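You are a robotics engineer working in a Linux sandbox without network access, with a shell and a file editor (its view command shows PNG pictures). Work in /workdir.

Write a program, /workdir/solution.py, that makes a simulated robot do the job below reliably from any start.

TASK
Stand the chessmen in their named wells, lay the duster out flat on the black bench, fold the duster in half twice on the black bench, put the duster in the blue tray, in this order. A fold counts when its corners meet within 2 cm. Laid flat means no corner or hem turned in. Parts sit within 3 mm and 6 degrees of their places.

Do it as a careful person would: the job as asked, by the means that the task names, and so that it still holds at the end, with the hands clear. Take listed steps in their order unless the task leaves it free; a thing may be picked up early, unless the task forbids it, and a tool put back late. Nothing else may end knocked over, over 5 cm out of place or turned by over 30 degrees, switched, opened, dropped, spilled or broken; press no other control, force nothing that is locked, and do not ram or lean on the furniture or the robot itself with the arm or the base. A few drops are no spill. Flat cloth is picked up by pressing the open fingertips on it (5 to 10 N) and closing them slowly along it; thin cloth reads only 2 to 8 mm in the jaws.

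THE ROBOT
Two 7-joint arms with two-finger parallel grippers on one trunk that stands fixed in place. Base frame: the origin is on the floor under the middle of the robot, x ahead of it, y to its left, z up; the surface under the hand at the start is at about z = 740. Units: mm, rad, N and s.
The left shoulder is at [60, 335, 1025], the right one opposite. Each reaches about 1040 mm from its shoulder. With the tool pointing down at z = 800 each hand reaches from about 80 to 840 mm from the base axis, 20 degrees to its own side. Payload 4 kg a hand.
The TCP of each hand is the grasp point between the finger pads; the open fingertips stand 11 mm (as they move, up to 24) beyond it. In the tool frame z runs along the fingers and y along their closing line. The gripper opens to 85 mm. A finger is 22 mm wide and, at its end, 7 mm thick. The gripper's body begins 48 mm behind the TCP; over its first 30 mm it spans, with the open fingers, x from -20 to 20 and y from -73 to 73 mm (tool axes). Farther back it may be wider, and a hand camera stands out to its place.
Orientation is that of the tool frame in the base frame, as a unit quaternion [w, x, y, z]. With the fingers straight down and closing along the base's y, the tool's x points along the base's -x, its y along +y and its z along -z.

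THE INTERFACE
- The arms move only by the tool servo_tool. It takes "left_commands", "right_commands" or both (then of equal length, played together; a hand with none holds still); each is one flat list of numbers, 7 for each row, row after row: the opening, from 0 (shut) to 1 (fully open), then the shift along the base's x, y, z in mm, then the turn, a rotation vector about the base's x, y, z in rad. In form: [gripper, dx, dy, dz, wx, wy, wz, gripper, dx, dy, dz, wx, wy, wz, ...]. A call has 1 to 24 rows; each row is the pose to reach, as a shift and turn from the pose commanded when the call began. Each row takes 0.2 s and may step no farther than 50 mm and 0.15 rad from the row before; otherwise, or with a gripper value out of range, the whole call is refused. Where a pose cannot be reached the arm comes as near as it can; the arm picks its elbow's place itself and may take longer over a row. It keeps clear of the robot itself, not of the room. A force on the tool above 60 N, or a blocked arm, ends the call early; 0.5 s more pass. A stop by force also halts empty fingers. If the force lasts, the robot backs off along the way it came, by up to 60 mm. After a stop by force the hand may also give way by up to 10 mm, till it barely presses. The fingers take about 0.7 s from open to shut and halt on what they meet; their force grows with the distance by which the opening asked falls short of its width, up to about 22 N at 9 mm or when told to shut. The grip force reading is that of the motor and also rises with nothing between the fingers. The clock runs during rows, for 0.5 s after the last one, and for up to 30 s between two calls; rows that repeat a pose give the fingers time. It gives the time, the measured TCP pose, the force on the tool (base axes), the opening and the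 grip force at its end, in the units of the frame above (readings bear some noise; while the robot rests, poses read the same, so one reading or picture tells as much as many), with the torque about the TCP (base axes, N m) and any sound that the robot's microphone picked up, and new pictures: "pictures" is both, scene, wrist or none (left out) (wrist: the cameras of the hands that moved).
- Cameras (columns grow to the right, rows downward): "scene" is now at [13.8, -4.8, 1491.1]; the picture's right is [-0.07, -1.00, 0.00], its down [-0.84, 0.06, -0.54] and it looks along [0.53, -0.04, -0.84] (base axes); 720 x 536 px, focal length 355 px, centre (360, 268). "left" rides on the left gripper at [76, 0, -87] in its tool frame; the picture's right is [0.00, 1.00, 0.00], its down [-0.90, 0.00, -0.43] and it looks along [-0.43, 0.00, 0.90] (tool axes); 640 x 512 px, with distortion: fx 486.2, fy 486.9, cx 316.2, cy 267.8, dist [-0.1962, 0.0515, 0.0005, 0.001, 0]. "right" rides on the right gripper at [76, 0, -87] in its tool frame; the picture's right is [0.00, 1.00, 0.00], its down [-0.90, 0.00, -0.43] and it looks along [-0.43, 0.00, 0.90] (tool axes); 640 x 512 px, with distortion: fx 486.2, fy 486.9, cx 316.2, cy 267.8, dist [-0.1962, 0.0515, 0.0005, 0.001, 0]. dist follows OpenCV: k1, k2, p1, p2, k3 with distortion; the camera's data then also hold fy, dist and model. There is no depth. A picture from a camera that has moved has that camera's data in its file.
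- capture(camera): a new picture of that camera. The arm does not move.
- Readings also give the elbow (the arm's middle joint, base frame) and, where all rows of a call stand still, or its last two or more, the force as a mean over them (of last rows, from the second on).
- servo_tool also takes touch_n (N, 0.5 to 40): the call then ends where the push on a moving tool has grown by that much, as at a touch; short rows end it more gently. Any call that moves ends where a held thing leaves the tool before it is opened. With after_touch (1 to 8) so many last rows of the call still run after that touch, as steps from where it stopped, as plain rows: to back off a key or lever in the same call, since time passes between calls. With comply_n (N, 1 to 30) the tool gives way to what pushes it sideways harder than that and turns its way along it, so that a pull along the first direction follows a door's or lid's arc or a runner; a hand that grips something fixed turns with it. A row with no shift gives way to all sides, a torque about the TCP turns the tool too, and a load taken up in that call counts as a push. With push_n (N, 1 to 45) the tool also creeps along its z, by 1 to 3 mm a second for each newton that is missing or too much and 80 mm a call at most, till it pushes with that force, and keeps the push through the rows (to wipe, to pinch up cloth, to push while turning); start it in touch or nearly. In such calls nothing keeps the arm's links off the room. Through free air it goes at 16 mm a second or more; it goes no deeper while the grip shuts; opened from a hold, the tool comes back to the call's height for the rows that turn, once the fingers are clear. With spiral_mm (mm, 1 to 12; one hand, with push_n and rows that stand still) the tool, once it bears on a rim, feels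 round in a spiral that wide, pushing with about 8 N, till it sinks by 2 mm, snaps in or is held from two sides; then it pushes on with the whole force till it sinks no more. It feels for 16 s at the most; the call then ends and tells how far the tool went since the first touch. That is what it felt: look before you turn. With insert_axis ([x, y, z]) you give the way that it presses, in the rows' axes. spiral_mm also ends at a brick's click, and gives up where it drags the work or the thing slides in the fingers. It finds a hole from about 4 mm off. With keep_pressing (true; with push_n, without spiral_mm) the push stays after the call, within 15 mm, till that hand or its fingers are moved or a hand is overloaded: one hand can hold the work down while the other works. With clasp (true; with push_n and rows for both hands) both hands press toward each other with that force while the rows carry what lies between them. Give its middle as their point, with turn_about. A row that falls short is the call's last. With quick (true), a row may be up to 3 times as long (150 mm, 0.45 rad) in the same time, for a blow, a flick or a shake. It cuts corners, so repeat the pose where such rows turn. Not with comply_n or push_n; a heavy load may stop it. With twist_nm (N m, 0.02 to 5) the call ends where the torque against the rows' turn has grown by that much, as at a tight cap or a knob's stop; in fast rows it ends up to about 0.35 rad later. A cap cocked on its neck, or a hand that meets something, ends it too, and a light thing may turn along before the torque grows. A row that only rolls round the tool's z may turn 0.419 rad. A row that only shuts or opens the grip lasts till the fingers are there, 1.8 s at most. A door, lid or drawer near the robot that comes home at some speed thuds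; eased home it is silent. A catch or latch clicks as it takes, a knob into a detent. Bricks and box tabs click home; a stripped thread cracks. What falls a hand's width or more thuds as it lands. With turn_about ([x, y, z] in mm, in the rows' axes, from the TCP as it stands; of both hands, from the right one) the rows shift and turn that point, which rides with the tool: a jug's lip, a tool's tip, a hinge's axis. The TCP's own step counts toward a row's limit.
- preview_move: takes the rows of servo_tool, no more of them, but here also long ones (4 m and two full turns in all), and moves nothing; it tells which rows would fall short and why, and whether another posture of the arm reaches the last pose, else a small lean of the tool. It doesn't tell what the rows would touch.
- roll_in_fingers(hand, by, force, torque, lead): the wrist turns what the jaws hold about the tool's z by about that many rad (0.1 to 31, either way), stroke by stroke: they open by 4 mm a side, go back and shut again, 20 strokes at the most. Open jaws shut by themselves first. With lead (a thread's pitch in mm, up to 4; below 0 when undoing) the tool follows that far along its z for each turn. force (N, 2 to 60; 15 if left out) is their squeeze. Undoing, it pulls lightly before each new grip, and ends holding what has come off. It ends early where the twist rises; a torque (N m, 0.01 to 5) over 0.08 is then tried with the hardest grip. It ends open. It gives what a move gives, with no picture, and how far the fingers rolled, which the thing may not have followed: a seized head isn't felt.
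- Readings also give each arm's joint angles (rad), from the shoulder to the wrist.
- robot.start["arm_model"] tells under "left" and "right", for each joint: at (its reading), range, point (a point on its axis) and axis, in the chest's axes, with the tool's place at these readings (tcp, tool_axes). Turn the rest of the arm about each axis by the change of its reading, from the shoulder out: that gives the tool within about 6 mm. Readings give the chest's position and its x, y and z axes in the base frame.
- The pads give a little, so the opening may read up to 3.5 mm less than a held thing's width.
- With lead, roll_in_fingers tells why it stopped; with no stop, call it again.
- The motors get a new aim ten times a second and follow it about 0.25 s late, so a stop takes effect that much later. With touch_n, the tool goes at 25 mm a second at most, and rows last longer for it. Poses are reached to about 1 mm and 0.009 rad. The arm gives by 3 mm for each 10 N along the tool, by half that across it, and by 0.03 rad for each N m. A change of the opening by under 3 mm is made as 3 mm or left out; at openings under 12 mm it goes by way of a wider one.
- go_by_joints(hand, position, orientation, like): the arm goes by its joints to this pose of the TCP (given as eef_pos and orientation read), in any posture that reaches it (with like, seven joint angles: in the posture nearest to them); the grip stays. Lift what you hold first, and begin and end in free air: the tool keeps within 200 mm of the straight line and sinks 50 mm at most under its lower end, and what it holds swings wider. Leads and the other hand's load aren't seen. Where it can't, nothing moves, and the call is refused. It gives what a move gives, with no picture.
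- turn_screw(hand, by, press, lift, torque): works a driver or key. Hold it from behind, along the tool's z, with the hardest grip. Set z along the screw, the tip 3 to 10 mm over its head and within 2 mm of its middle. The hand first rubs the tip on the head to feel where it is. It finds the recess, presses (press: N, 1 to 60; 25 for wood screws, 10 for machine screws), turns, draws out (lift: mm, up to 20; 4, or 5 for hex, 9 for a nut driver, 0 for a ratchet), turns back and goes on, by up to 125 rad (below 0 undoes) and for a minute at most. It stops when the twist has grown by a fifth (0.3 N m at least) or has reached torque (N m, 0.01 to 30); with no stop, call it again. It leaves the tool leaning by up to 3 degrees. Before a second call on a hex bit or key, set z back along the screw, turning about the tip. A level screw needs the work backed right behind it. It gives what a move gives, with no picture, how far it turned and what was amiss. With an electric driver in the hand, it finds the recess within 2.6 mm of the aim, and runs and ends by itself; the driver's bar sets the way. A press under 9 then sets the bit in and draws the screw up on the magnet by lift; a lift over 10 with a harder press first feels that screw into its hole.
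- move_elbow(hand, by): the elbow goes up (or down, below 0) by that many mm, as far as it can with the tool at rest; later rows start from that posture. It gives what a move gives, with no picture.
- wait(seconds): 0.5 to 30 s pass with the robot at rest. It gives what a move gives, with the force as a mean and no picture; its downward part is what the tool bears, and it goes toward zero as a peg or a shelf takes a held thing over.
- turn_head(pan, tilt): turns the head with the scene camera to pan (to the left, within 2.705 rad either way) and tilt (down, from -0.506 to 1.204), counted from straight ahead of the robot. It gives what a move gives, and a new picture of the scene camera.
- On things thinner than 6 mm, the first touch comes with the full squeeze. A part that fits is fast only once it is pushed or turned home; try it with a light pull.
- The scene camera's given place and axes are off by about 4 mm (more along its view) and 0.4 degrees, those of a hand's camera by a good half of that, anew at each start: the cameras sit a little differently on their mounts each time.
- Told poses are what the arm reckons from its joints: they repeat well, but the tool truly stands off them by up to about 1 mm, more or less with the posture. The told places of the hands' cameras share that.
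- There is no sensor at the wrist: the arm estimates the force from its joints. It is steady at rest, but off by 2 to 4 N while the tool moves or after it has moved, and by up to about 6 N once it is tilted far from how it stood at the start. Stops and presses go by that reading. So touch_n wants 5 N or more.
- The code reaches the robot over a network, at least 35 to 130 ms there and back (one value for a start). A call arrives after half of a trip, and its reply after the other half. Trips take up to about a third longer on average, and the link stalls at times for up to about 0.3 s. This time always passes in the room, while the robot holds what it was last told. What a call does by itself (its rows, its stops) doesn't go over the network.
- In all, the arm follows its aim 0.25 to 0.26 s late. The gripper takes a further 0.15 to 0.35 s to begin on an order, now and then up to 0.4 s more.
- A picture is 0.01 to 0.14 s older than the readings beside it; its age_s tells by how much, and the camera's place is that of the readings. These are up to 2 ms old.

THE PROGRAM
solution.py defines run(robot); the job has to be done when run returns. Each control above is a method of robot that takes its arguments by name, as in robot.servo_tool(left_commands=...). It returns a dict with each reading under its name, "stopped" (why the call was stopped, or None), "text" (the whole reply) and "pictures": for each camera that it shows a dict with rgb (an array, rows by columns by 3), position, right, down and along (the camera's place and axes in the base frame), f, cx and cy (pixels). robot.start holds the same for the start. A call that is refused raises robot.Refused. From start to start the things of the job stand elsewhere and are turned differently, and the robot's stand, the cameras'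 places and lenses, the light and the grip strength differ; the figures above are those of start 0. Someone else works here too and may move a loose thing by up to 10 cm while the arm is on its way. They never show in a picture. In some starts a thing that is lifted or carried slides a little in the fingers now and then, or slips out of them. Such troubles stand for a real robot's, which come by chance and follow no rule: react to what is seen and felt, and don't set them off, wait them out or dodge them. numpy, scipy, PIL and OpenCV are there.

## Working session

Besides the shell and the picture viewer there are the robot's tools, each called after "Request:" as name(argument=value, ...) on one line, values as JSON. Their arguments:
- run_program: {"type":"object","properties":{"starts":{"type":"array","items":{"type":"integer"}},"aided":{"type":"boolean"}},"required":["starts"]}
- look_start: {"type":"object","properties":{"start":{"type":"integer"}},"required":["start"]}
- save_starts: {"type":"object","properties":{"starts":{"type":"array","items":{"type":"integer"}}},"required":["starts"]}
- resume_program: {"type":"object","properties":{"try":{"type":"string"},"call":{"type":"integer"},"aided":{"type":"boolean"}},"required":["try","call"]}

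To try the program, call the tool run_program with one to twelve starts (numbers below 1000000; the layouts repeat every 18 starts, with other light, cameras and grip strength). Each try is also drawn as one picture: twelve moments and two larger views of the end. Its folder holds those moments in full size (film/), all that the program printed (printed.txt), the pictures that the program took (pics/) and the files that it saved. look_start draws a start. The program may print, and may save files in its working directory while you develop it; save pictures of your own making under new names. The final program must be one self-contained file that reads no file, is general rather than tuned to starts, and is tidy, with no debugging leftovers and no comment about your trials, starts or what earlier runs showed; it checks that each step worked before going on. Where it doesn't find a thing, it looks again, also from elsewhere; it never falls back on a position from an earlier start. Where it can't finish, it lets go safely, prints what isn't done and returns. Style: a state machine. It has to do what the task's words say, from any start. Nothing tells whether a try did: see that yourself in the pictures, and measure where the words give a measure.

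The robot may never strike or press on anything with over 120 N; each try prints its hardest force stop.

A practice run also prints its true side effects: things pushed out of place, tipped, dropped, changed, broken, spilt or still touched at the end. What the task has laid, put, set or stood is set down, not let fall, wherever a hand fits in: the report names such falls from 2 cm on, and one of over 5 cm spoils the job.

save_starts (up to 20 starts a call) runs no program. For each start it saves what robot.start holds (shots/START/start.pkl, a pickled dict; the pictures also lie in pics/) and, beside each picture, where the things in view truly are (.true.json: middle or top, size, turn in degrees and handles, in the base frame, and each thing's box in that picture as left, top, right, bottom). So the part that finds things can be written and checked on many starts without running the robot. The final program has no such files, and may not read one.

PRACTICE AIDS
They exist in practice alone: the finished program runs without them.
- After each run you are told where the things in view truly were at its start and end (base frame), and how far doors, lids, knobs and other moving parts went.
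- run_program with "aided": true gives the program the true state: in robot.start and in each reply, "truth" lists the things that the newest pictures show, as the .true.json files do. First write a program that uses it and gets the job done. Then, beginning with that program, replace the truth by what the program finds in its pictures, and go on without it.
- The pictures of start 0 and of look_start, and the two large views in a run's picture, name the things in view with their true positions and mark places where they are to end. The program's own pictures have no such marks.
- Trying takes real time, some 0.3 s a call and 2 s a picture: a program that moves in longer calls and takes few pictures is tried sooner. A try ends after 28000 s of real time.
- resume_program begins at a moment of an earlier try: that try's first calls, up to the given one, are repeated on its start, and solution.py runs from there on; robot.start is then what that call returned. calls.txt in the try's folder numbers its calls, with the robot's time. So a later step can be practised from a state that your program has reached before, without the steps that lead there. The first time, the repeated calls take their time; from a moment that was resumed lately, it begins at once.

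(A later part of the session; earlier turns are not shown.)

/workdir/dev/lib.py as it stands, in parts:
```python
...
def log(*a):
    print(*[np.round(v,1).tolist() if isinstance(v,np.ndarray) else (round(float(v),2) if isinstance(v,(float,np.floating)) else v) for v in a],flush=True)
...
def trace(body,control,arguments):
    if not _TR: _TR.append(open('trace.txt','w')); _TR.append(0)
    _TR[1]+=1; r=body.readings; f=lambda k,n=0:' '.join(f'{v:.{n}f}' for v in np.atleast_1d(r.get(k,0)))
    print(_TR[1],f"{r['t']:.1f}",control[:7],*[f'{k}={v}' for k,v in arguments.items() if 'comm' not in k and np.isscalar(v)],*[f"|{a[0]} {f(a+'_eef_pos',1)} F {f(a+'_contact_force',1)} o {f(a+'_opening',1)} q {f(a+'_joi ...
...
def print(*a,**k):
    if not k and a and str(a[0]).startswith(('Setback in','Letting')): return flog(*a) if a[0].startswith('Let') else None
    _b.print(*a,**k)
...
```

View /workdir/pics/m.png

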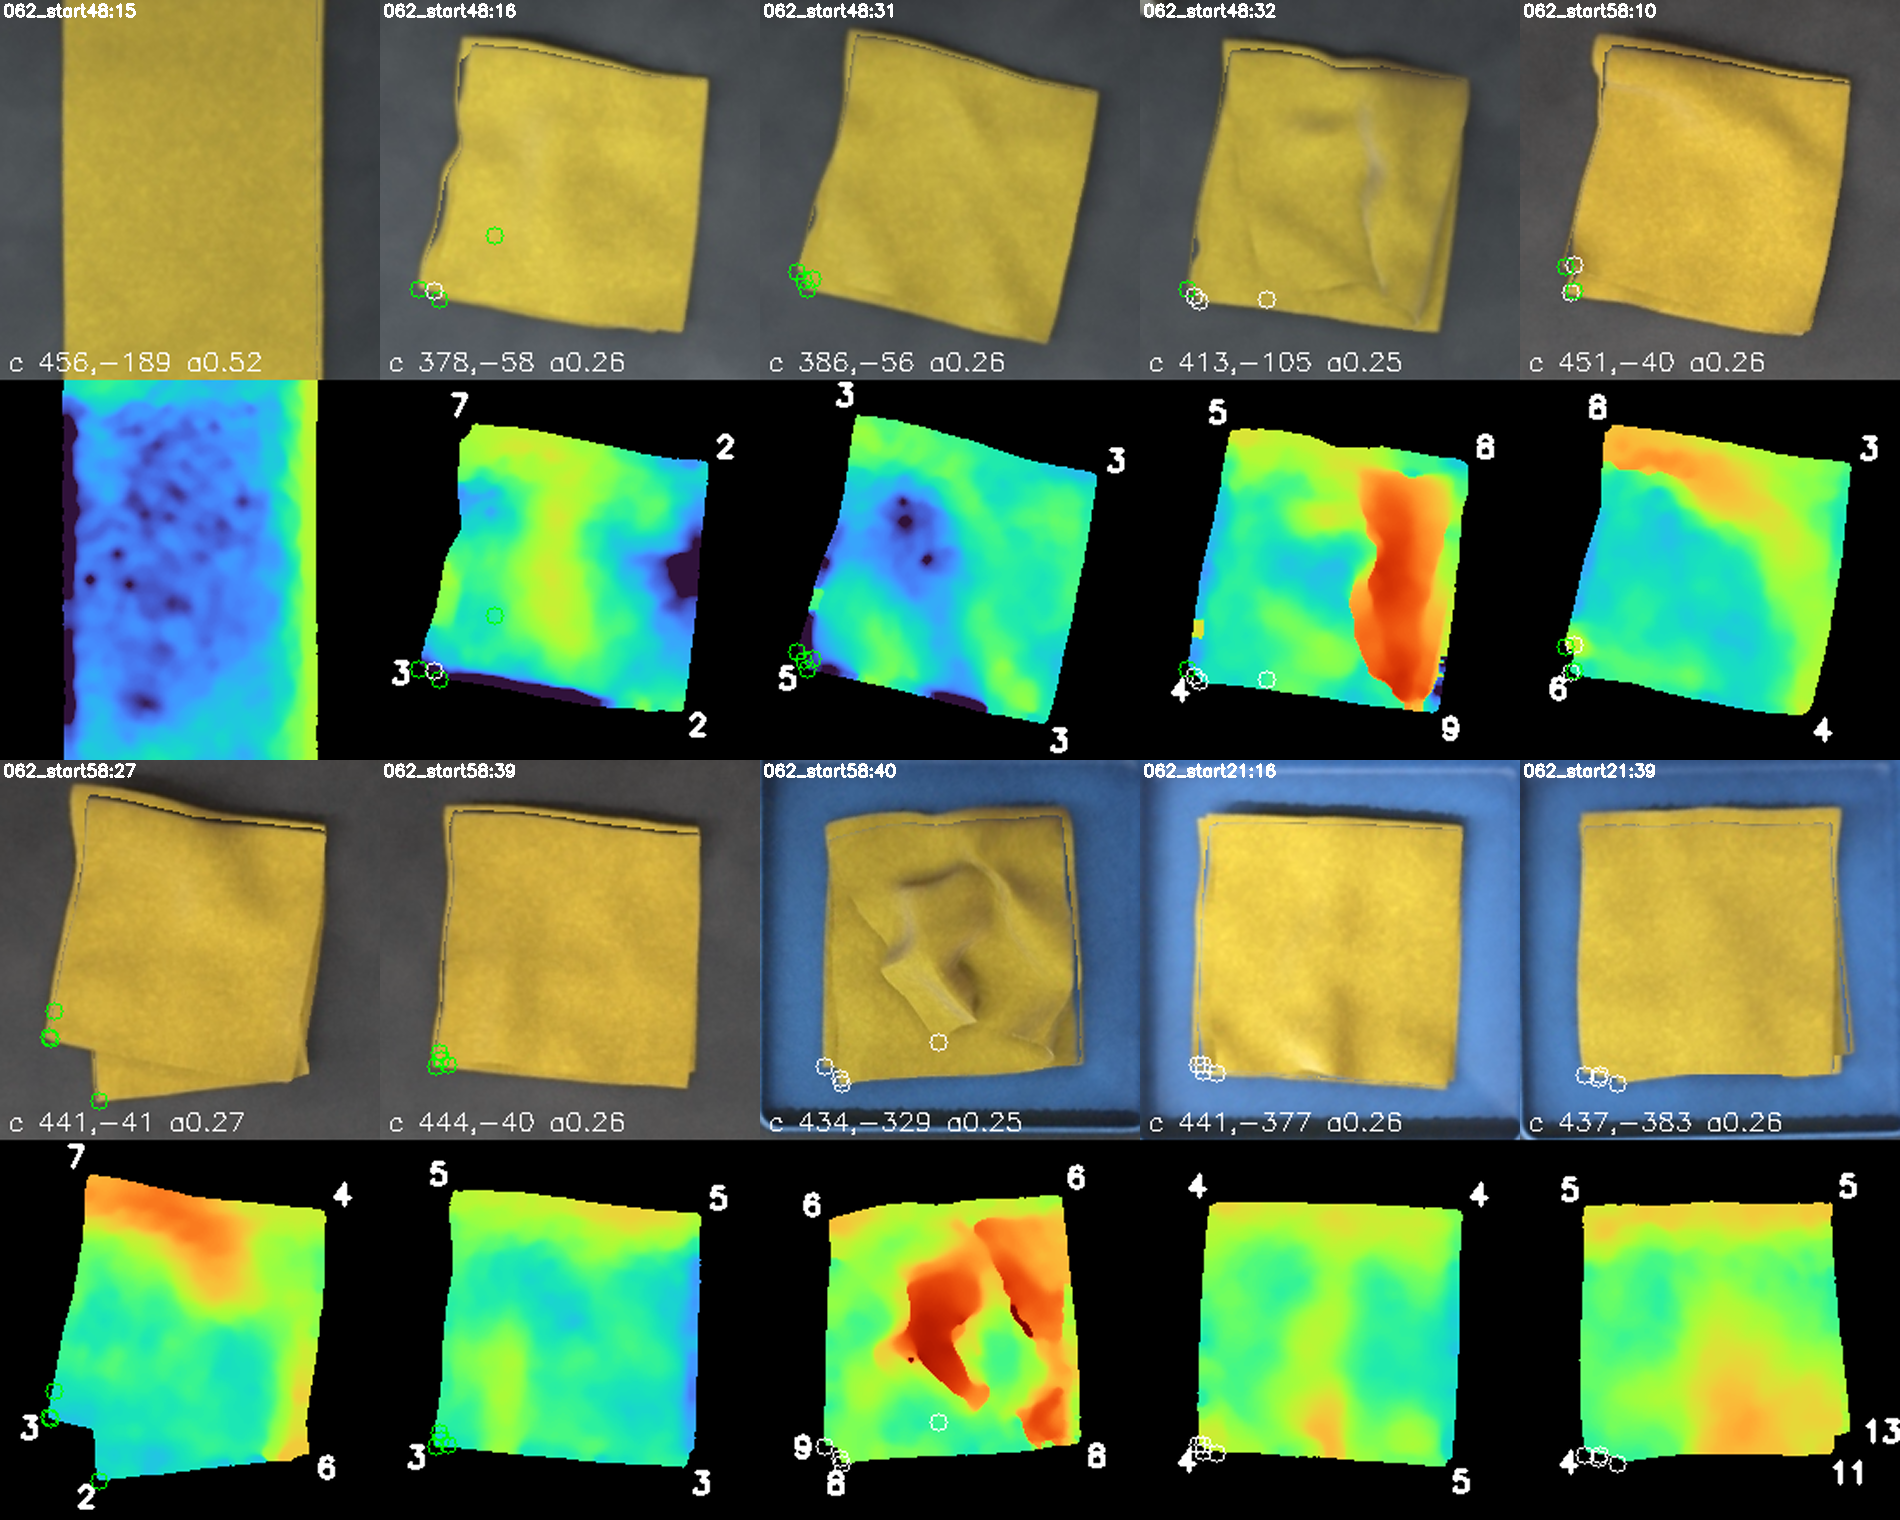

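```bash
cd /workdir && for s in 48 58; do grep -E "^STATE (second|square|put_in)|snap|  arch|pinched|stretched|SETBACK" runs/062_start$s/log.txt | awk '/^STATE/{p=1;n=0} p{print; n++} /snap laid|SETBACK/{p=0}' | cut -c1-230; echo; done
```

```text
STATE second_fold t 1091.6 rt 2053.03
  pinched right [454.7, -253.3] 54 4.0
  snap arch call 609 l [456.7, -135.0, 763.8] 60.5 r [454.0, -246.4, 793.5] 4.0 [[136, -12, -21], [-131, -10, -22], [-129, -10, -16], [132, -9, -21]]
  arch 54 13.75
  snap arch call 614 l [457.6, -134.9, 764.0] 60.5 r [455.4, -241.3, 805.8] 4.0 [[130, -15, -21], [-126, -13, -23], [-125, -14, -16], [126, -11, -21]]
  arch 66 15.0
  snap arch call 619 l [457.1, -135.0, 763.6] 60.5 r [455.1, -235.2, 817.9] 4.0 [[125, -18, -21], [-120, -17, -23], [-119, -17, -17], [121, -15, -21]]
  arch 78 20.0
  snap caught call 623 l [457.0, -136.7, 757.9] 3.5 r [455.2, -235.2, 818.0] 4.0 [[106, -4, -15], [-98, -7, -17], [-92, -1, -12], [91, 2, -15]]
  stretched 122.55 2.56 3.5 4.0
  snap hang call 629 l [181.4, -5.7, 913.3] 3.5 r [182.7, -126.5, 913.5] 4.0 [[24, 136, -111], [-4, 133, -112], [-8, 148, -94], [24, 125, -96]]
  snap laid call 631 l [420.4, -6.0, 751.8] 4.0 r [420.0, -126.2, 750.4] 4.0 [[-97, 155, -9], [-102, 143, -8], [-96, 148, -5], [-67, 112, -9]]
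STATE square_up t 1182.3 rt 2474.3
  pinched right [449.3, -46.2] 34 2.0
  snap scooped call 651 l [452.1, 378.7, 988.7] 85.1 r [432.3, -43.2, 747.1] 2.0 [[-123, 72, -6], [-129, 60, -5], [-116, 65, 2], [-91, 29, -6]]
SETBACK Setback('the fingers did not get all the layers') t 1201.0 call 652
STATE square_up t 1239.9 rt 2587.58
  pinched right [434.2, -44.0] 44 3.5
  snap scooped call 679 l [452.4, 380.3, 989.0] 85.1 r [412.1, -41.1, 749.5] 3.5 [[-119, 76, -9], [-120, 68, 0], [-65, 92, -9], [-86, 31, -9]]
  snap hang call 681 l [452.5, 380.3, 988.8] 85.1 r [170.6, -40.3, 911.8] 2.4 [[98, 10, -167], [83, -8, -171], [54, 97, -30], [13, 36, -135]]
  snap laid call 684 l [452.6, 380.3, 988.9] 85.1 r [484.0, -105.3, 751.4] 2.4 [[-74, 44, -10], [-159, 5, -10], [8, 119, -9], [-94, 75, -10]]
STATE second_fold t 1947.9 rt 4377.16
  pinched right [454.9, -251.3] 54 2.4
  snap arch call 1014 l [457.8, -135.5, 763.3] 60.5 r [454.5, -244.3, 793.6] 2.4 [[-120, -4, -22], [-116, -1, -22], [123, -5, -20], [121, -8, -22]]
  arch 54 62.5
  snap caught call 1018 l [457.8, -137.0, 758.3] 4.4 r [454.5, -244.3, 793.6] 2.4 [[-101, 10, -17], [-93, 11, -16], [108, 4, -15], [107, 1, -17]]
  stretched 121.24 2.38 4.0 2.4
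  snap hang call 1024 l [180.8, -6.4, 913.2] 4.0 r [180.8, -125.3, 912.9] 2.4 [[4, 141, -114], [6, 139, -98], [25, 143, -105], [17, 140, -109]]
  snap laid call 1026 l [420.8, -7.4, 755.6] 4.0 r [420.4, -125.7, 751.5] 2.4 [[-97, 149, -8], [-86, 147, -8], [-86, 156, -11], [-92, 151, -8]]
STATE square_up t 2030.2 rt 4596.26
  pinched right [457.9, -50.8] 34 3.3
  snap scooped call 1046 l [451.4, 379.3, 989.9] 85.1 r [441.7, -46.3, 748.9] 3.3 [[-114, 75, -5], [-99, 65, -5], [-103, 82, -8], [-109, 77, -6]]
  snap hang call 1048 l [451.5, 379.3, 989.9] 85.1 r [181.0, -93.7, 913.0] 2.9 [[-12, 56, -130], [-18, 20, -121], [17, 59, -127], [7, 54, -128]]
  snap laid call 1051 l [451.5, 379.3, 989.9] 85.1 r [470.8, -93.8, 751.5] 3.3 [[-122, 65, -5], [-120, 26, -5], [-114, 72, -10], [-118, 68, -6]]

STATE second_fold t 710.1 rt 1324.81
  pinched right [475.3, -131.9] 54 2.8
  snap arch call 431 l [475.4, -14.8, 763.8] 60.8 r [475.2, -125.0, 794.8] 2.8 [[-122, -6, -19], [-111, -7, -10], [119, -7, -22], [122, -5, -23]]
  arch 54 53.75
  snap caught call 435 l [475.3, -16.5, 758.5] 3.2 r [475.1, -125.0, 794.9] 2.8 [[-100, 9, -15], [-84, 7, -6], [99, 5, -17], [105, 6, -18]]
  stretched 121.2 0.15 3.2 2.8
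  snap hang call 441 l [188.0, 13.6, 912.6] 3.2 r [189.0, -107.7, 913.1] 2.8 [[1, 140, -115], [-10, 143, -94], [10, 146, -103], [14, 140, -114]]
  snap laid call 444 l [493.6, 11.5, 753.7] 3.2 r [493.1, -105.8, 751.1] 2.8 [[-99, 147, -5], [-83, 143, 5], [-85, 150, -10], [-98, 145, -10]]
STATE square_up t 787.3 rt 1569.91
  pinched right [520.8, -30.7] 34 1.5
  snap scooped call 464 l [451.9, 379.7, 989.2] 84.8 r [503.8, -27.5, 745.1] 1.5 [[-135, 59, 2], [-103, 56, 10], [-119, 66, -4], [-133, 59, -4]]
SETBACK Setback('the fingers did not get all the layers') t 806.2 call 465
STATE square_up t 840.0 rt 1633.29
  pinched right [503.7, -20.0] 44 2.0
  snap scooped call 491 l [452.2, 379.8, 989.1] 84.8 r [481.3, -17.5, 745.3] 2.0 [[-142, 46, 2], [-99, 51, 10], [-125, 54, -4], [-139, 46, -4]]
SETBACK Setback('the fingers did not get all the layers') t 858.8 call 492
STATE square_up t 895.4 rt 1697.08
  pinched right [471.9, -14.0] 54 7.6
  snap scooped call 519 l [452.0, 380.4, 988.8] 84.8 r [443.6, -12.6, 745.7] 7.6 [[-110, 43, 0], [-69, 40, 15], [-95, 51, -5], [-108, 43, -5]]
  snap hang call 521 l [452.0, 380.4, 988.8] 84.8 r [188.8, -25.7, 912.8] 7.6 [[-53, 40, -96], [-47, 40, -51], [8, 45, -114], [0, 46, -111]]
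  snap laid call 524 l [451.9, 380.4, 988.9] 84.8 r [492.5, -25.2, 751.7] 7.6 [[-110, 44, -4], [-65, 43, 5], [-111, 46, -11], [-108, 48, -11]]
STATE second_fold t 1532.3 rt 3758.28
  pinched right [475.3, -133.3] 54 2.8
  snap arch call 860 l [476.5, -14.5, 763.3] 60.1 r [476.0, -127.0, 794.4] 2.8 [[132, -14, -18], [-128, -11, -22], [-126, -11, -18], [127, -11, -18]]
  arch 54 21.25
  snap caught call 864 l [476.5, -16.1, 757.8] 2.8 r [475.9, -127.0, 794.3] 2.8 [[118, -3, -12], [-108, 3, -17], [-106, 2, -13], [109, 1, -13]]
  stretched 122.11 0.8 2.8 2.8
  snap hang call 870 l [188.9, 13.4, 912.8] 2.8 r [188.2, -107.5, 912.9] 2.8 [[24, 115, -147], [-2, 144, -108], [-18, 144, -104], [-2, 139, -107]]
  snap laid call 873 l [492.7, 12.8, 753.9] 2.8 r [492.8, -106.3, 750.8] 2.8 [[-138, 118, -10], [-102, 144, -10], [-101, 146, -7], [-86, 142, -10]]
STATE second_fold t 2205.8 rt 5411.11
  pinched right [474.5, -133.6] 54 2.4
  snap arch call 1204 l [475.7, -14.3, 763.6] 59.6 r [474.3, -126.9, 793.6] 2.4 [[-134, -12, -23], [131, -14, -23], [135, -12, -23], [-130, -10, -20]]
  arch 54 21.25
  snap caught call 1208 l [475.7, -16.0, 758.4] 3.6 r [474.3, -126.9, 793.5] 2.4 [[-113, 3, -17], [109, 1, -17], [109, 6, -17], [-109, 3, -15]]
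  stretched 123.63 0.15 3.6 2.4
  snap hang call 1214 l [188.7, 13.7, 913.8] 3.6 r [188.5, -108.7, 912.9] 2.4 [[-10, 140, -127], [9, 135, -125], [8, 140, -121], [-12, 136, -119]]
  snap laid call 1217 l [492.7, 13.3, 754.3] 4.1 r [492.7, -107.3, 751.4] 2.8 [[-116, 144, -10], [-116, 137, -10], [-109, 141, -10], [-112, 141, -8]]
STATE put_in_tray t 2302.8 rt 5657.95
  pinched right [514.6, -21.7] 34 3.2
  snap scooped call 1244 l [452.1, 380.1, 988.7] 85.3 r [496.6, -18.8, 748.4] 3.2 [[-132, 48, -4], [-130, 45, -7], [-124, 50, -7], [-105, 34, -1]]
  snap hang call 1247 l [452.1, 380.0, 988.7] 85.3 r [277.9, -307.8, 908.2] 2.8 [[-35, 38, -137], [0, 42, -139], [4, 49, -135], [-60, -14, -104]]
  snap laid call 1249 l [452.1, 380.1, 988.7] 85.3 r [494.2, -308.0, 755.5] 3.2 [[-135, 43, -6], [-132, 44, -10], [-125, 52, -10], [-108, -15, -7]]
```

```bash
cd /workdir && python3 - <<'EOF'
import glob,cv2,numpy as np
rows=[]
for s in (48,58):
    for f in sorted(glob.glob(f'runs/062_start{s}/snap*.png')):
        im=cv2.imread(f); cv2.putText(im,str(s),(3,194),0,.6,(0,255,0),2); rows.append(im)
n=6
while len(rows)%n: rows.append(rows[0]*0)
cv2.imwrite('pics/m.png',np.vstack([np.hstack(rows[i:i+n]) for i in range(0,len(rows),n)]))
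EOF
```

```text
(no output)
```

View /workdir/pics/m.png

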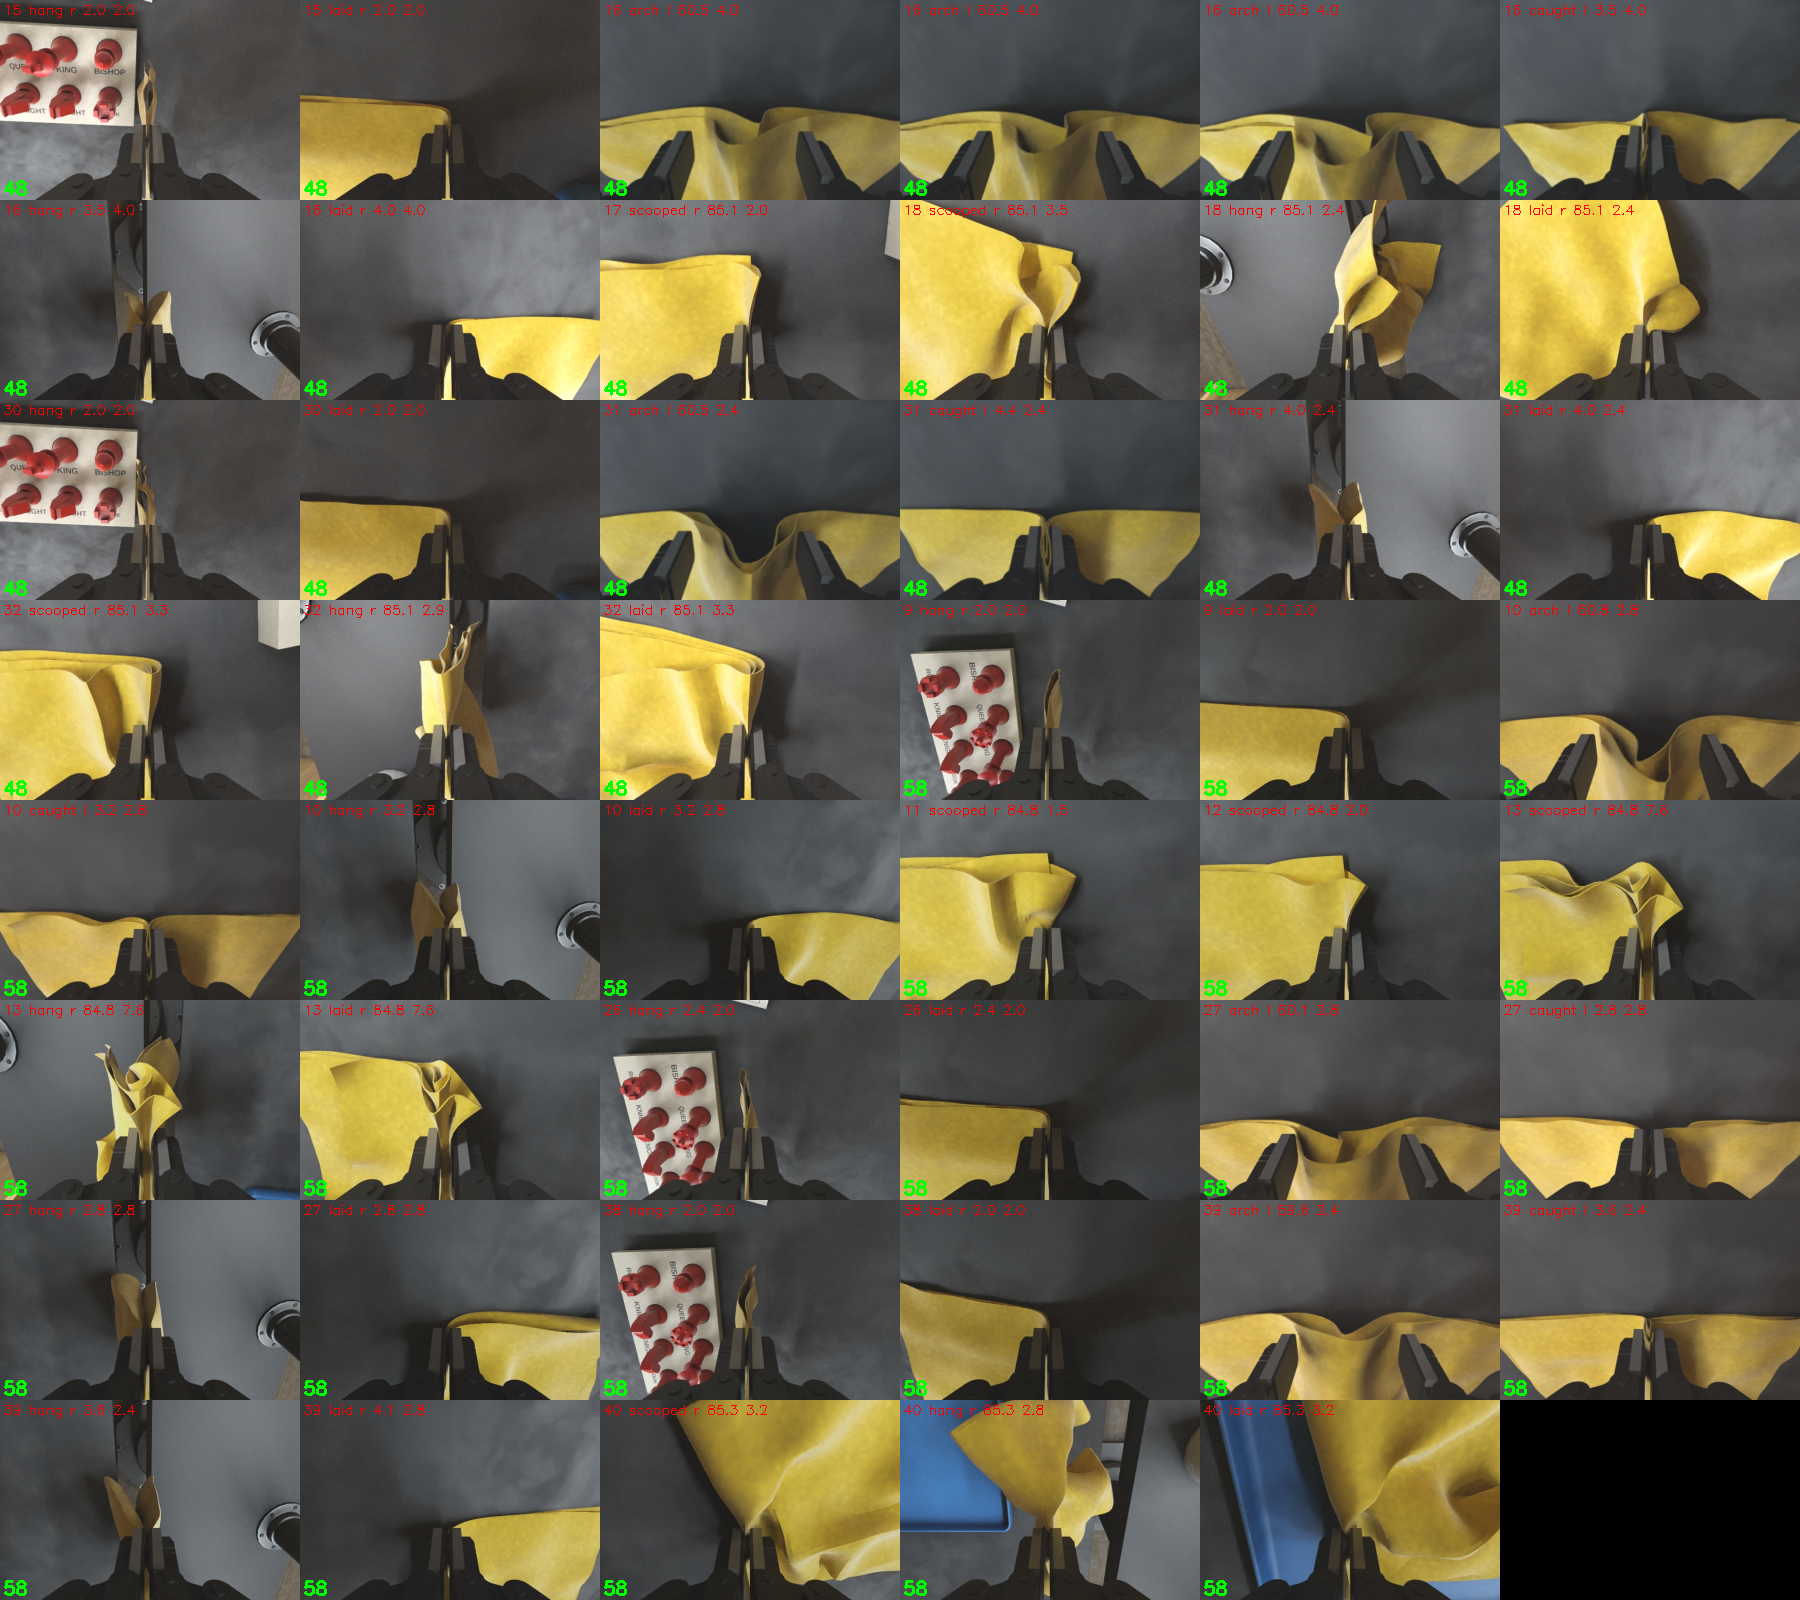

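```bash
cd /workdir && cat > dev/t_scoop.py <<'EOF'
import sys,glob,re,json,numpy as np
reach=lambda o:np.interp(o,[0,20,43,65,85],[24.0,23.6,21.6,17.5,11.0])
for run in sys.argv[1:]:
  for d in sorted(glob.glob(f'runs/{run}_start*')):
    T={int(l.split()[0]):l for l in open(d+'/trace.txt')}
    L=open(d+'/log.txt').read().splitlines(); gap=None
    def G(l):
        C=np.array(json.loads(re.search(r'\[\[.*\]\]',l).group())); return round(np.linalg.norm(C[:,None]-C,axis=2).max())
    for i,l in enumerate(L):
        w=l.split()
        if not w: continue
        if w[0]=='STATE': st=w[1]
        if w[0]=='scan' and w[1]!='by' and '[[' in l: gap=G(l)
        if w[:2]==['snap','scooped']:
            n=int(w[3]); k=2 if 'camera=right' in T[n] else 1
            P=lambda n:(lambda w:[float(w[j]) for j in (1,2,3,5,6,7,9)])(T[n].split('|')[k].split())
            a,b,c,e=P(n-4),P(n-3),P(n-2),P(n-1)
            nxt=[x for x in L[i:] if x.startswith('scan') and 'by' not in x and '[[' in x][:1]
            u=[x for x in L[i:] if 'untidy' in x][:1]; m=eval(re.search(r'\[.*?\]',u[0]).group()) if u else [0]
            print(d[5:],st[:6],'lr'[k-1],'gap',gap,G(l),nxt and G(nxt[0]),'u',max(m),'| free',a[5],'press z',round(b[2]-reach(b[6])-740,1),'F',b[5],'closed z',round(c[2]-24-740,1),'F',c[3:6],'o',c[6],e[6],'dt',round(float(T[n-2].split()[1])-float(T[n-3].split()[1]),1),'d',np.round(np.subtract(c[:2],b[:2]),1))
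EOF
python3 dev/t_scoop.py 060 061 062
```

```text
060_start1 put_in r gap 11 12 14 u 1.15 | free 1.3 press z 2.0 F 6.5 closed z 1.9 F [2.2, -2.4, 7.3] o 4.4 3.6 dt 1.9 d [-14.8   1.8]
060_start11 put_in r gap 19 19 11 u 0.61 | free -0.2 press z 2.7 F 6.3 closed z 2.4 F [3.4, 0.6, 6.1] o 3.2 2.8 dt 2.6 d [-14.6   4.4]
060_start12 put_in r gap 14 14 8 u 0.61 | free 1.6 press z 2.4 F 6.7 closed z 2.0 F [1.4, -0.1, 7.6] o 3.6 3.6 dt 2.0 d [-15.5   2.5]
060_start13 put_in r gap 13 13 10 u 0.4 | free 0.3 press z 2.4 F 6.7 closed z 2.0 F [1.7, 1.0, 5.9] o 6.1 4.9 dt 2.0 d [-15.2  -2.9]
060_start14 put_in r gap 10 11 9 u 0.61 | free 1.1 press z 2.6 F 6.8 closed z 2.4 F [3.1, 0.4, 6.8] o 3.9 3.2 dt 2.1 d [-15.5   2. ]
060_start16 put_in r gap 21 21 8 u 0.81 | free -0.5 press z 2.6 F 6.9 closed z 2.5 F [0.4, 1.9, 5.5] o 3.2 2.7 dt 2.1 d [-16.1  -2.3]
060_start17 put_in r gap 17 16 8 u 0.87 | free -0.8 press z 2.3 F 6.7 closed z 1.8 F [0.3, -1.3, 6.0] o 3.1 2.7 dt 2.1 d [-16.4  -1.1]
060_start2 put_in r gap 9 7 4 u 0.52 | free -0.7 press z 1.3 F 6.3 closed z 1.2 F [3.0, 0.2, 6.0] o 4.3 3.1 dt 2.5 d [-15.    3.9]
060_start3 put_in r gap 16 17 10 u 0.65 | free 0.2 press z 1.7 F 7.5 closed z 1.3 F [2.0, -0.4, 7.3] o 4.0 2.9 dt 2.5 d [-14.6   3.9]
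060_start6 put_in r gap 15 16 9 u 0.44 | free -1.3 press z 2.1 F 7.9 closed z 1.9 F [1.1, -0.5, 5.6] o 7.5 3.2 dt 2.0 d [-14.2  -2. ]
061_start19 square r gap 13 12 20 u 1.08 | free -1.4 press z 2.0 F 6.9 closed z 1.5 F [1.8, -1.7, 7.6] o 4.8 4.5 dt 2.4 d [-14.7   3.2]
061_start19 square r gap 20 21 21 u 1.11 | free -0.3 press z 1.5 F 7.1 closed z 1.6 F [2.8, -0.9, 6.3] o 5.1 4.8 dt 2.0 d [-15.8   0.3]
061_start19 square r gap 21 22 21 u 1.13 | free -0.1 press z 1.9 F 8.0 closed z 1.4 F [1.6, -0.9, 6.2] o 5.1 4.5 dt 1.9 d [-15.2   1. ]
061_start19 square r gap 21 22 19 u 1.15 | free 0.2 press z 1.7 F 6.9 closed z 1.5 F [2.3, 0.5, 5.6] o 4.8 4.5 dt 2.0 d [-15.3   0.4]
061_start19 square r gap 20 21 10 u 2.05 | free 1.1 press z 1.6 F 7.4 closed z 1.2 F [3.0, 0.1, 8.2] o 3.5 3.2 dt 1.9 d [-15.8   2.9]
061_start23 square r gap 18 19 8 u 0.88 | free -0.8 press z 1.4 F 6.6 closed z 1.3 F [2.3, 0.0, 7.2] o 6.1 3.1 dt 2.0 d [-14.5  -2.6]
061_start23 put_in r gap 8 11 14 u 1.08 | free -0.6 press z 1.1 F 7.4 closed z 1.1 F [2.4, 1.9, 6.6] o 4.1 3.1 dt 1.9 d [-15.5   0.9]
061_start23 put_in r gap 14 15 12 u 0.99 | free -1.7 press z 5.2 F 6.6 closed z 5.4 F [1.7, 0.3, 6.4] o 8.2 3.1 dt 2.0 d [-15.9  -0.2]
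061_start33 square r gap 15 16 7 u 0.54 | free -0.1 press z 2.1 F 7.1 closed z 2.0 F [3.0, -0.1, 5.1] o 4.0 3.5 dt 2.0 d [-14.7  -2.5]
061_start33 put_in r gap 7 6 5 u 0.52 | free -0.4 press z 2.3 F 6.1 closed z 2.1 F [4.4, -0.6, 6.2] o 7.3 3.3 dt 1.9 d [-15.2  -0.1]
061_start34 square r gap 8 7 9 u 1.06 | free 1.9 press z 2.3 F 7.0 closed z 1.9 F [2.4, -0.8, 6.5] o 4.8 4.8 dt 2.0 d [-15.1  -1.2]
061_start34 square r gap 9 8 5 u 0.71 | free 1.7 press z 2.5 F 6.7 closed z 2.2 F [1.3, -0.1, 6.4] o 5.7 2.7 dt 2.2 d [-15.9  -0.3]
061_start34 put_in r gap 5 6 7 u 0.82 | free 1.3 press z 2.2 F 7.1 closed z 2.1 F [0.4, -0.3, 5.2] o 4.4 4.4 dt 2.0 d [-15.9  -0.2]
061_start40 square r gap 20 21 35 u 1.23 | free -2.3 press z 2.5 F 6.1 closed z 2.3 F [2.3, 0.5, 7.7] o 3.6 3.1 dt 2.0 d [-14.9   4. ]
061_start40 square r gap 35 35 9 u 1.99 | free -0.4 press z 2.6 F 7.2 closed z 2.2 F [3.4, 0.3, 7.1] o 6.8 3.1 dt 2.1 d [-15.    1.7]
061_start42 square r gap 15 19 19 u 1.37 | free -0.2 press z 2.4 F 6.4 closed z 2.3 F [1.7, 1.6, 6.1] o 1.9 1.6 dt 2.0 d [-15.2  -2.5]
061_start42 square r gap 19 19 20 u 1.48 | free -1.2 press z 2.4 F 7.1 closed z 2.1 F [2.0, 1.2, 5.4] o 8.0 1.9 dt 1.9 d [-15.6   0.4]
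061_start42 square r gap 20 20 21 u 1.48 | free -0.8 press z 2.3 F 7.7 closed z 1.8 F [1.4, 1.5, 6.5] o 6.4 1.9 dt 1.9 d [-16.5   1.4]
061_start42 square r gap 21 20 21 u 1.46 | free -1.2 press z 2.1 F 6.7 closed z 2.1 F [1.2, 1.3, 5.7] o 6.1 1.9 dt 2.0 d [-15.5   2.5]
061_start43 square r gap 19 19 8 u 0.76 | free 1.7 press z 2.2 F 7.6 closed z 3.2 F [3.0, 0.0, 5.3] o 3.2 2.8 dt 2.0 d [-16.  -3.]
061_start43 put_in r gap 8 9 8 u 0.86 | free 1.9 press z 2.2 F 6.6 closed z 2.0 F [2.2, -0.4, 4.7] o 3.6 3.6 dt 2.0 d [-16.    0.3]
061_start45 square r gap 17 17 8 u 0.6 | free 1.8 press z 2.8 F 7.6 closed z 2.1 F [0.4, -0.8, 5.3] o 2.8 2.8 dt 2.0 d [-16.1   2.5]
061_start45 put_in r gap 8 8 8 u 0.59 | free 1.3 press z 2.5 F 5.5 closed z 2.1 F [1.3, -0.4, 6.5] o 6.0 2.8 dt 2.0 d [-15.2   0.8]
061_start46 square r gap 15 19 46 u 3.2 | free 0.0 press z 2.6 F 7.0 closed z 5.2 F [-0.8, 2.3, 9.6] o 2.6 2.6 dt 2.5 d [-16.3   4.3]
061_start46 square r gap 24 24 24 u 1.91 | free 0.9 press z 2.6 F 7.1 closed z 2.2 F [1.1, -0.1, 8.4] o 5.9 2.0 dt 1.9 d [-14.9   2.4]
061_start8 square r gap 12 13 12 u 1.29 | free 0.0 press z 3.2 F 7.2 closed z 2.8 F [1.7, -1.2, 6.9] o 3.7 3.3 dt 2.0 d [-15.3   2.8]
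061_start8 square r gap 12 24 33 u 2.63 | free -0.8 press z 2.9 F 8.0 closed z 2.8 F [0.9, -0.7, 5.2] o 3.3 3.3 dt 2.6 d [-16.2   1.7]
062_start21 square r gap 12 13 23 u 1.02 | free 1.5 press z 1.5 F 7.1 closed z 1.5 F [1.2, 1.6, 4.6] o 3.6 3.1 dt 2.0 d [-16.6   0.2]
062_start21 square r gap 23 23 11 u 0.78 | free 0.5 press z 1.3 F 8.0 closed z 1.5 F [1.6, 1.4, 7.5] o 7.3 3.1 dt 2.0 d [-16.7   1.7]
062_start21 put_in r gap 11 12 14 u 1.14 | free 1.9 press z 1.5 F 7.4 closed z 1.4 F [1.5, 0.7, 5.3] o 6.4 3.1 dt 2.0 d [-15.7   1. ]
062_start21 put_in r gap 14 14 15 u 1.26 | free 0.0 press z 5.4 F 7.3 closed z 5.4 F [1.0, 0.8, 5.9] o 3.1 3.1 dt 2.0 d [-17.    0.7]
062_start21 put_in r gap 15 15 12 u 1.14 | free 1.2 press z 5.8 F 6.8 closed z 5.7 F [0.4, 2.2, 7.6] o 7.3 3.1 dt 2.0 d [-16.2   0.5]
062_start21 put_in r gap 15 15 20 u 1.21 | free 1.3 press z 1.8 F 6.6 closed z 1.3 F [2.1, 0.6, 6.1] o 3.1 2.8 dt 1.9 d [-15.7   2.6]
062_start21 put_in r gap 20 20 16 u 1.53 | free 1.7 press z 5.5 F 6.5 closed z 5.4 F [1.1, 1.9, 5.6] o 4.8 4.5 dt 1.9 d [-16.7  -0.4]
062_start26 square r gap 13 14 12 u 0.67 | free 0.3 press z 2.1 F 7.0 closed z 1.7 F [2.7, 0.6, 6.5] o 6.3 5.6 dt 2.0 d [-14.5   4. ]
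062_start26 put_in r gap 12 13 17 u 1.12 | free 0.4 press z 1.8 F 6.2 closed z 1.7 F [2.2, -0.5, 5.8] o 3.1 2.8 dt 3.0 d [-16.2   1.1]
062_start26 put_in r gap 17 17 17 u 1.1 | free 0.3 press z 5.7 F 7.3 closed z 5.7 F [0.9, 0.2, 7.1] o 3.1 2.8 dt 2.0 d [-16.6   0.7]
062_start26 put_in r gap 17 16 15 u 0.94 | free 0.3 press z 5.8 F 7.6 closed z 5.8 F [1.8, 0.0, 6.4] o 3.8 2.8 dt 2.4 d [-15.9   0.2]
062_start31 square r gap 11 11 9 u 0.43 | free -0.8 press z 1.7 F 7.6 closed z 1.8 F [6.1, -1.8, 5.9] o 7.2 3.2 dt 2.0 d [-15.1  -1.4]
062_start31 put_in r gap 9 9 9 u 0.39 | free 1.6 press z 1.9 F 6.7 closed z 1.6 F [4.6, 1.4, 6.4] o 6.0 4.8 dt 1.9 d [-15.3  -0.6]
062_start36 square r gap 17 20 [] u 0 | free 0.8 press z 2.3 F 6.7 closed z 2.1 F [2.2, 1.0, 5.4] o 7.5 3.1 dt 2.0 d [-15.    0.5]
062_start37 put_in r gap 11 12 7 u 0.5 | free 0.3 press z 2.0 F 7.1 closed z 1.7 F [2.1, 1.4, 5.6] o 6.7 2.7 dt 2.0 d [-15.8   1.2]
062_start38 square r gap 20 20 15 u 1.05 | free 2.8 press z 2.5 F 7.1 closed z 1.6 F [2.9, -0.9, 6.1] o 3.2 3.2 dt 2.0 d [-16.5   2.2]
062_start38 square r gap 15 16 13 u 0.84 | free 1.8 press z 2.1 F 6.5 closed z 1.6 F [3.0, -0.1, 6.8] o 5.2 4.4 dt 2.4 d [-14.8   0.2]
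062_start38 put_in r gap 13 13 12 u 0.76 | free 1.4 press z 2.3 F 6.8 closed z 1.7 F [1.9, -0.3, 5.7] o 4.8 4.4 dt 2.5 d [-15.7   1.3]
062_start48 square r gap 54 54 54 u 0.83 | free 0.9 press z 2.2 F 8.3 closed z 1.5 F [1.4, 0.2, 5.2] o 2.0 2.0 dt 2.0 d [-15.4   3.2]
062_start48 square r gap 54 65 202 u 10.68 | free 5.0 press z 3.5 F 1.8 closed z 4.4 F [2.4, 1.7, 7.7] o 8.4 3.5 dt 2.5 d [-20.1   4.4]
062_start48 square r gap 12 18 47 u 2.31 | free 3.7 press z 2.4 F 4.6 closed z 3.4 F [1.8, 1.1, 4.6] o 3.5 3.3 dt 2.0 d [-16.8   4.6]
062_start52 square r gap 14 15 6 u 0.53 | free 1.5 press z 1.4 F 6.4 closed z 1.0 F [3.1, 1.2, 4.8] o 7.2 3.1 dt 2.4 d [-15.7  -3.4]
062_start52 put_in r gap 6 7 9 u 0.59 | free 2.2 press z 1.2 F 6.0 closed z 0.8 F [2.0, -1.4, 6.1] o 7.9 3.1 dt 1.9 d [-14.8  -0.4]
062_start58 square r gap 21 33 34 u 1.47 | free -0.1 press z 2.0 F 7.3 closed z 1.5 F [0.8, -1.6, 5.8] o 2.0 1.5 dt 2.5 d [-15.4   2.9]
062_start58 square r gap 34 44 43 u 1.11 | free -0.1 press z 1.6 F 6.1 closed z 1.5 F [3.2, -0.5, 6.5] o 2.4 2.0 dt 2.0 d [-21.    3.2]
062_start58 square r gap 43 44 45 u 1.83 | free 0.7 press z 1.6 F 6.6 closed z 1.9 F [2.5, -0.9, 6.5] o 7.6 7.6 dt 2.0 d [-25.8   1.8]
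062_start58 put_in r gap 9 31 68 u 3.02 | free 0.1 press z 1.8 F 6.4 closed z 5.7 F [2.0, 0.1, 8.7] o 8.4 3.2 dt 2.0 d [-14.6   4. ]
062_start61 square r gap 19 19 21 u 1.14 | free -0.1 press z 1.2 F 6.8 closed z 0.5 F [1.8, 1.8, 6.2] o 3.5 3.2 dt 2.0 d [-15.5  -1.7]
062_start61 square r gap 21 22 15 u 0.68 | free -0.2 press z 1.0 F 6.7 closed z 0.8 F [2.1, 0.3, 6.1] o 6.0 3.2 dt 1.9 d [-15.7  -0.2]
062_start61 put_in r gap 15 16 12 u 0.78 | free -0.8 press z 0.4 F 6.9 closed z 0.2 F [3.5, 1.5, 5.8] o 6.8 3.2 dt 1.9 d [-15.   -0.2]
062_start64 square r gap 20 20 13 u 0.72 | free 1.3 press z 1.9 F 7.1 closed z 1.7 F [1.8, 0.1, 6.2] o 3.6 3.2 dt 2.0 d [-15.5  -2.6]
062_start64 put_in r gap 13 12 10 u 0.39 | free 0.7 press z 2.0 F 6.9 closed z 1.9 F [2.5, 0.1, 7.2] o 4.8 4.4 dt 2.0 d [-16.1   0.7]
```

```bash
cd /workdir && cat > dev/t_arch.py <<'EOF'
import sys,glob,re,json,numpy as np
for run in sys.argv[1:]:
  for d in sorted(glob.glob(f'runs/{run}_start*')):
    L=open(d+'/log.txt').read().splitlines(); st=None; info=[]
    def C(l): return np.array(json.loads(re.search(r'\[\[.*\]\]',l).group()))
    def G(l):
        c=C(l); return round(np.linalg.norm(c[:,None]-c,axis=2).max())
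    for i,l in enumerate(L):
        w=l.split()
        if not w: continue
        if w[0]=='STATE' and w[1]!='examine': st=w[1]; info=[]
        if st!='second_fold': continue
        if w[0]=='pinched': info+=['p'+w[-1]]
        if w[0]=='arch': info+=[f'{w[1]}:{w[2]}']
        if w[:2]==['snap','caught']: info+=['c',w[8],w[13]]
        if w[0]=='stretched': info+=['T',w[2],w[3],w[4]]
        if w[0]=='SETBACK': print(d[5:],*info,l[:70]); st=None
        if w[0]=='scan' and w[1]!='by':
            u=[x for x in L[i:] if 'untidy' in x][:1]; m=eval(re.search(r'\[.*?\]',u[0]).group())
            print(d[5:],w[1],*info,'=> gap',G(l),'u',max(m),int(np.argmax(m))); st=None
EOF
python3 dev/t_arch.py 060 061 062
```

```text
060_start0 10 p3.2 c 4.4 3.2 T 1.46 3.6 3.2 => gap 21 u 1.01 5
060_start1 16 p2.3 c 4.0 2.3 T -0.32 4.0 2.3 => gap 11 u 0.6 5
060_start11 7 p2.4 c 3.2 2.4 T 0.78 3.2 2.4 => gap 19 u 0.77 5
060_start12 9 p2.8 c 4.4 2.8 T 0.26 4.4 2.8 => gap 14 u 0.62 5
060_start13 10 p2.3 c 2.3 3.5 T 0.76 2.3 3.5 => gap 13 u 0.54 5
060_start14 12 p2.3 c 4.4 2.3 T 1.0 4.4 2.3 => gap 10 u 0.58 5
060_start16 16 p2.4 c 2.4 3.2 T 2.69 2.4 2.7 => gap 21 u 0.99 5
060_start17 9 p2.4 c 2.4 4.1 T -0.76 2.4 4.1 => gap 17 u 0.64 5
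060_start2 23 p2.4 c 4.3 2.4 T 0.29 4.3 2.4 => gap 9 u 0.76 5
060_start3 16 p2.5 c 3.2 2.5 T -0.25 3.2 2.5 => gap 16 u 0.73 0
060_start6 11 p2.3 c 2.3 4.1 T 0.26 2.3 4.1 => gap 15 u 0.65 0
060_start8 16 p1.9 c 3.0 1.9 T 0.44 3.0 1.9 => gap 122 u 5.16 3
060_start8 27 p1.9 c 3.0 1.9 T 0.53 3.0 1.9 => gap 26 u 1.92 5
061_start19 13 p2.6 54:23.75 c 4.5 2.6 T -0.52 4.5 2.6 => gap 13 u 0.8 5
061_start19 28 p2.6 54:41.25 c 3.5 2.6 T 1.85 3.5 2.6 => gap 20 u 1.48 5
061_start23 10 p2.4 54:46.25 c 2.4 3.7 T 0.96 2.4 3.7 => gap 18 u 1.43 3
061_start33 11 p2.4 54:22.5 c 2.9 3.5 T -0.07 2.9 3.5 => gap 15 u 0.91 5
061_start34 9 p4.0 54:32.5 c 3.6 4.8 T 0.27 4.0 4.8 => gap 8 u 0.81 0
061_start40 13 p2.9 54:20.0 c 2.9 2.4 T 0.06 2.9 2.4 => gap 57 u 5.9 3
061_start40 33 p2.4 54:20.0 c 3.6 2.4 T 0.75 3.6 2.4 => gap 20 u 1.56 5
061_start42 9 p2.4 54:20.0 c 2.4 3.2 T 0.74 2.4 3.2 => gap 15 u 1.07 5
061_start42 30 p8.0 54:10.0 66:13.75 78:15.0 c 1.9 8.0 T 1.82 1.9 2.9 => gap 46 u 2.34 5
061_start43 26 p2.8 54:17.5 66:65.0 c 2.8 3.6 T 2.15 2.8 3.6 => gap 19 u 0.87 5
061_start45 10 p2.1 54:22.5 c 3.2 2.1 T -0.73 3.2 2.1 => gap 17 u 1.32 5
061_start46 12 p2.3 54:23.75 c 4.0 2.3 T -0.35 4.0 2.3 => gap 15 u 0.58 0
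061_start46 25 p2.3 54:36.25 c 2.6 2.3 T 1.44 2.6 2.3 => gap 24 u 1.28 5
061_start8 11 p3.3 54:58.75 c 4.4 3.3 T 1.18 4.4 3.3 => gap 12 u 0.78 5
061_start8 23 p0.7 p4.4 54:28.75 c 3.3 4.4 T 1.05 3.3 4.4 => gap 35 u 4.22 0
061_start8 37 p1.9 54:26.25 c 3.7 1.9 T 0.98 3.7 1.9 => gap 30 u 1.35 5
062_start21 13 p2.0 p2.5 54:52.5 c 5.3 2.5 T 2.08 5.3 2.5 => gap 12 u 0.85 7
062_start21 38 p2.5 54:47.5 c 4.5 2.5 T 1.84 4.5 2.5 => gap 15 u 0.71 3
062_start26 10 p2.4 54:47.5 c 3.1 2.4 T 1.02 3.1 2.4 => gap 13 u 1.06 8
062_start31 8 p2.3 54:63.75 c 2.3 4.0 T -1.35 2.3 4.0 => gap 11 u 0.41 8
062_start36 46 p2.3 54:16.25 66:20.0 c 2.3 3.6 T 2.18 2.3 3.6 => gap 17 u 0.9 7
062_start37 10 p4.4 54:40.0 c 4.8 4.4 T 1.45 4.8 4.4 => gap 11 u 0.58 0
062_start38 12 p2.4 54:21.25 c 3.6 2.4 T 0.41 3.6 2.4 => gap 20 u 0.73 3
062_start48 16 p4.0 54:13.75 66:15.0 78:20.0 c 3.5 4.0 T 2.56 3.5 4.0 => gap 54 u 1.05 7
062_start48 31 p2.4 54:62.5 c 4.4 2.4 T 2.38 4.0 2.4 => gap 12 u 1.09 3
062_start52 10 p2.9 54:43.75 c 2.9 3.6 T -0.27 2.9 3.6 => gap 14 u 0.88 3
062_start58 10 p2.8 54:53.75 c 3.2 2.8 T 0.15 3.2 2.8 => gap 21 u 1.24 7
062_start58 27 p2.8 54:21.25 c 2.8 2.8 T 0.8 2.8 2.8 => gap 58 u 5.44 3
062_start58 39 p2.4 54:21.25 c 3.6 2.4 T 0.15 3.6 2.4 => gap 9 u 0.62 7
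062_start61 11 p2.5 54:28.75 c 2.5 6.8 T 2.03 2.5 6.8 => gap 19 u 0.73 5
062_start64 11 p2.4 54:57.5 c 2.4 3.6 T -1.04 2.4 3.6 => gap 20 u 0.72 5
```

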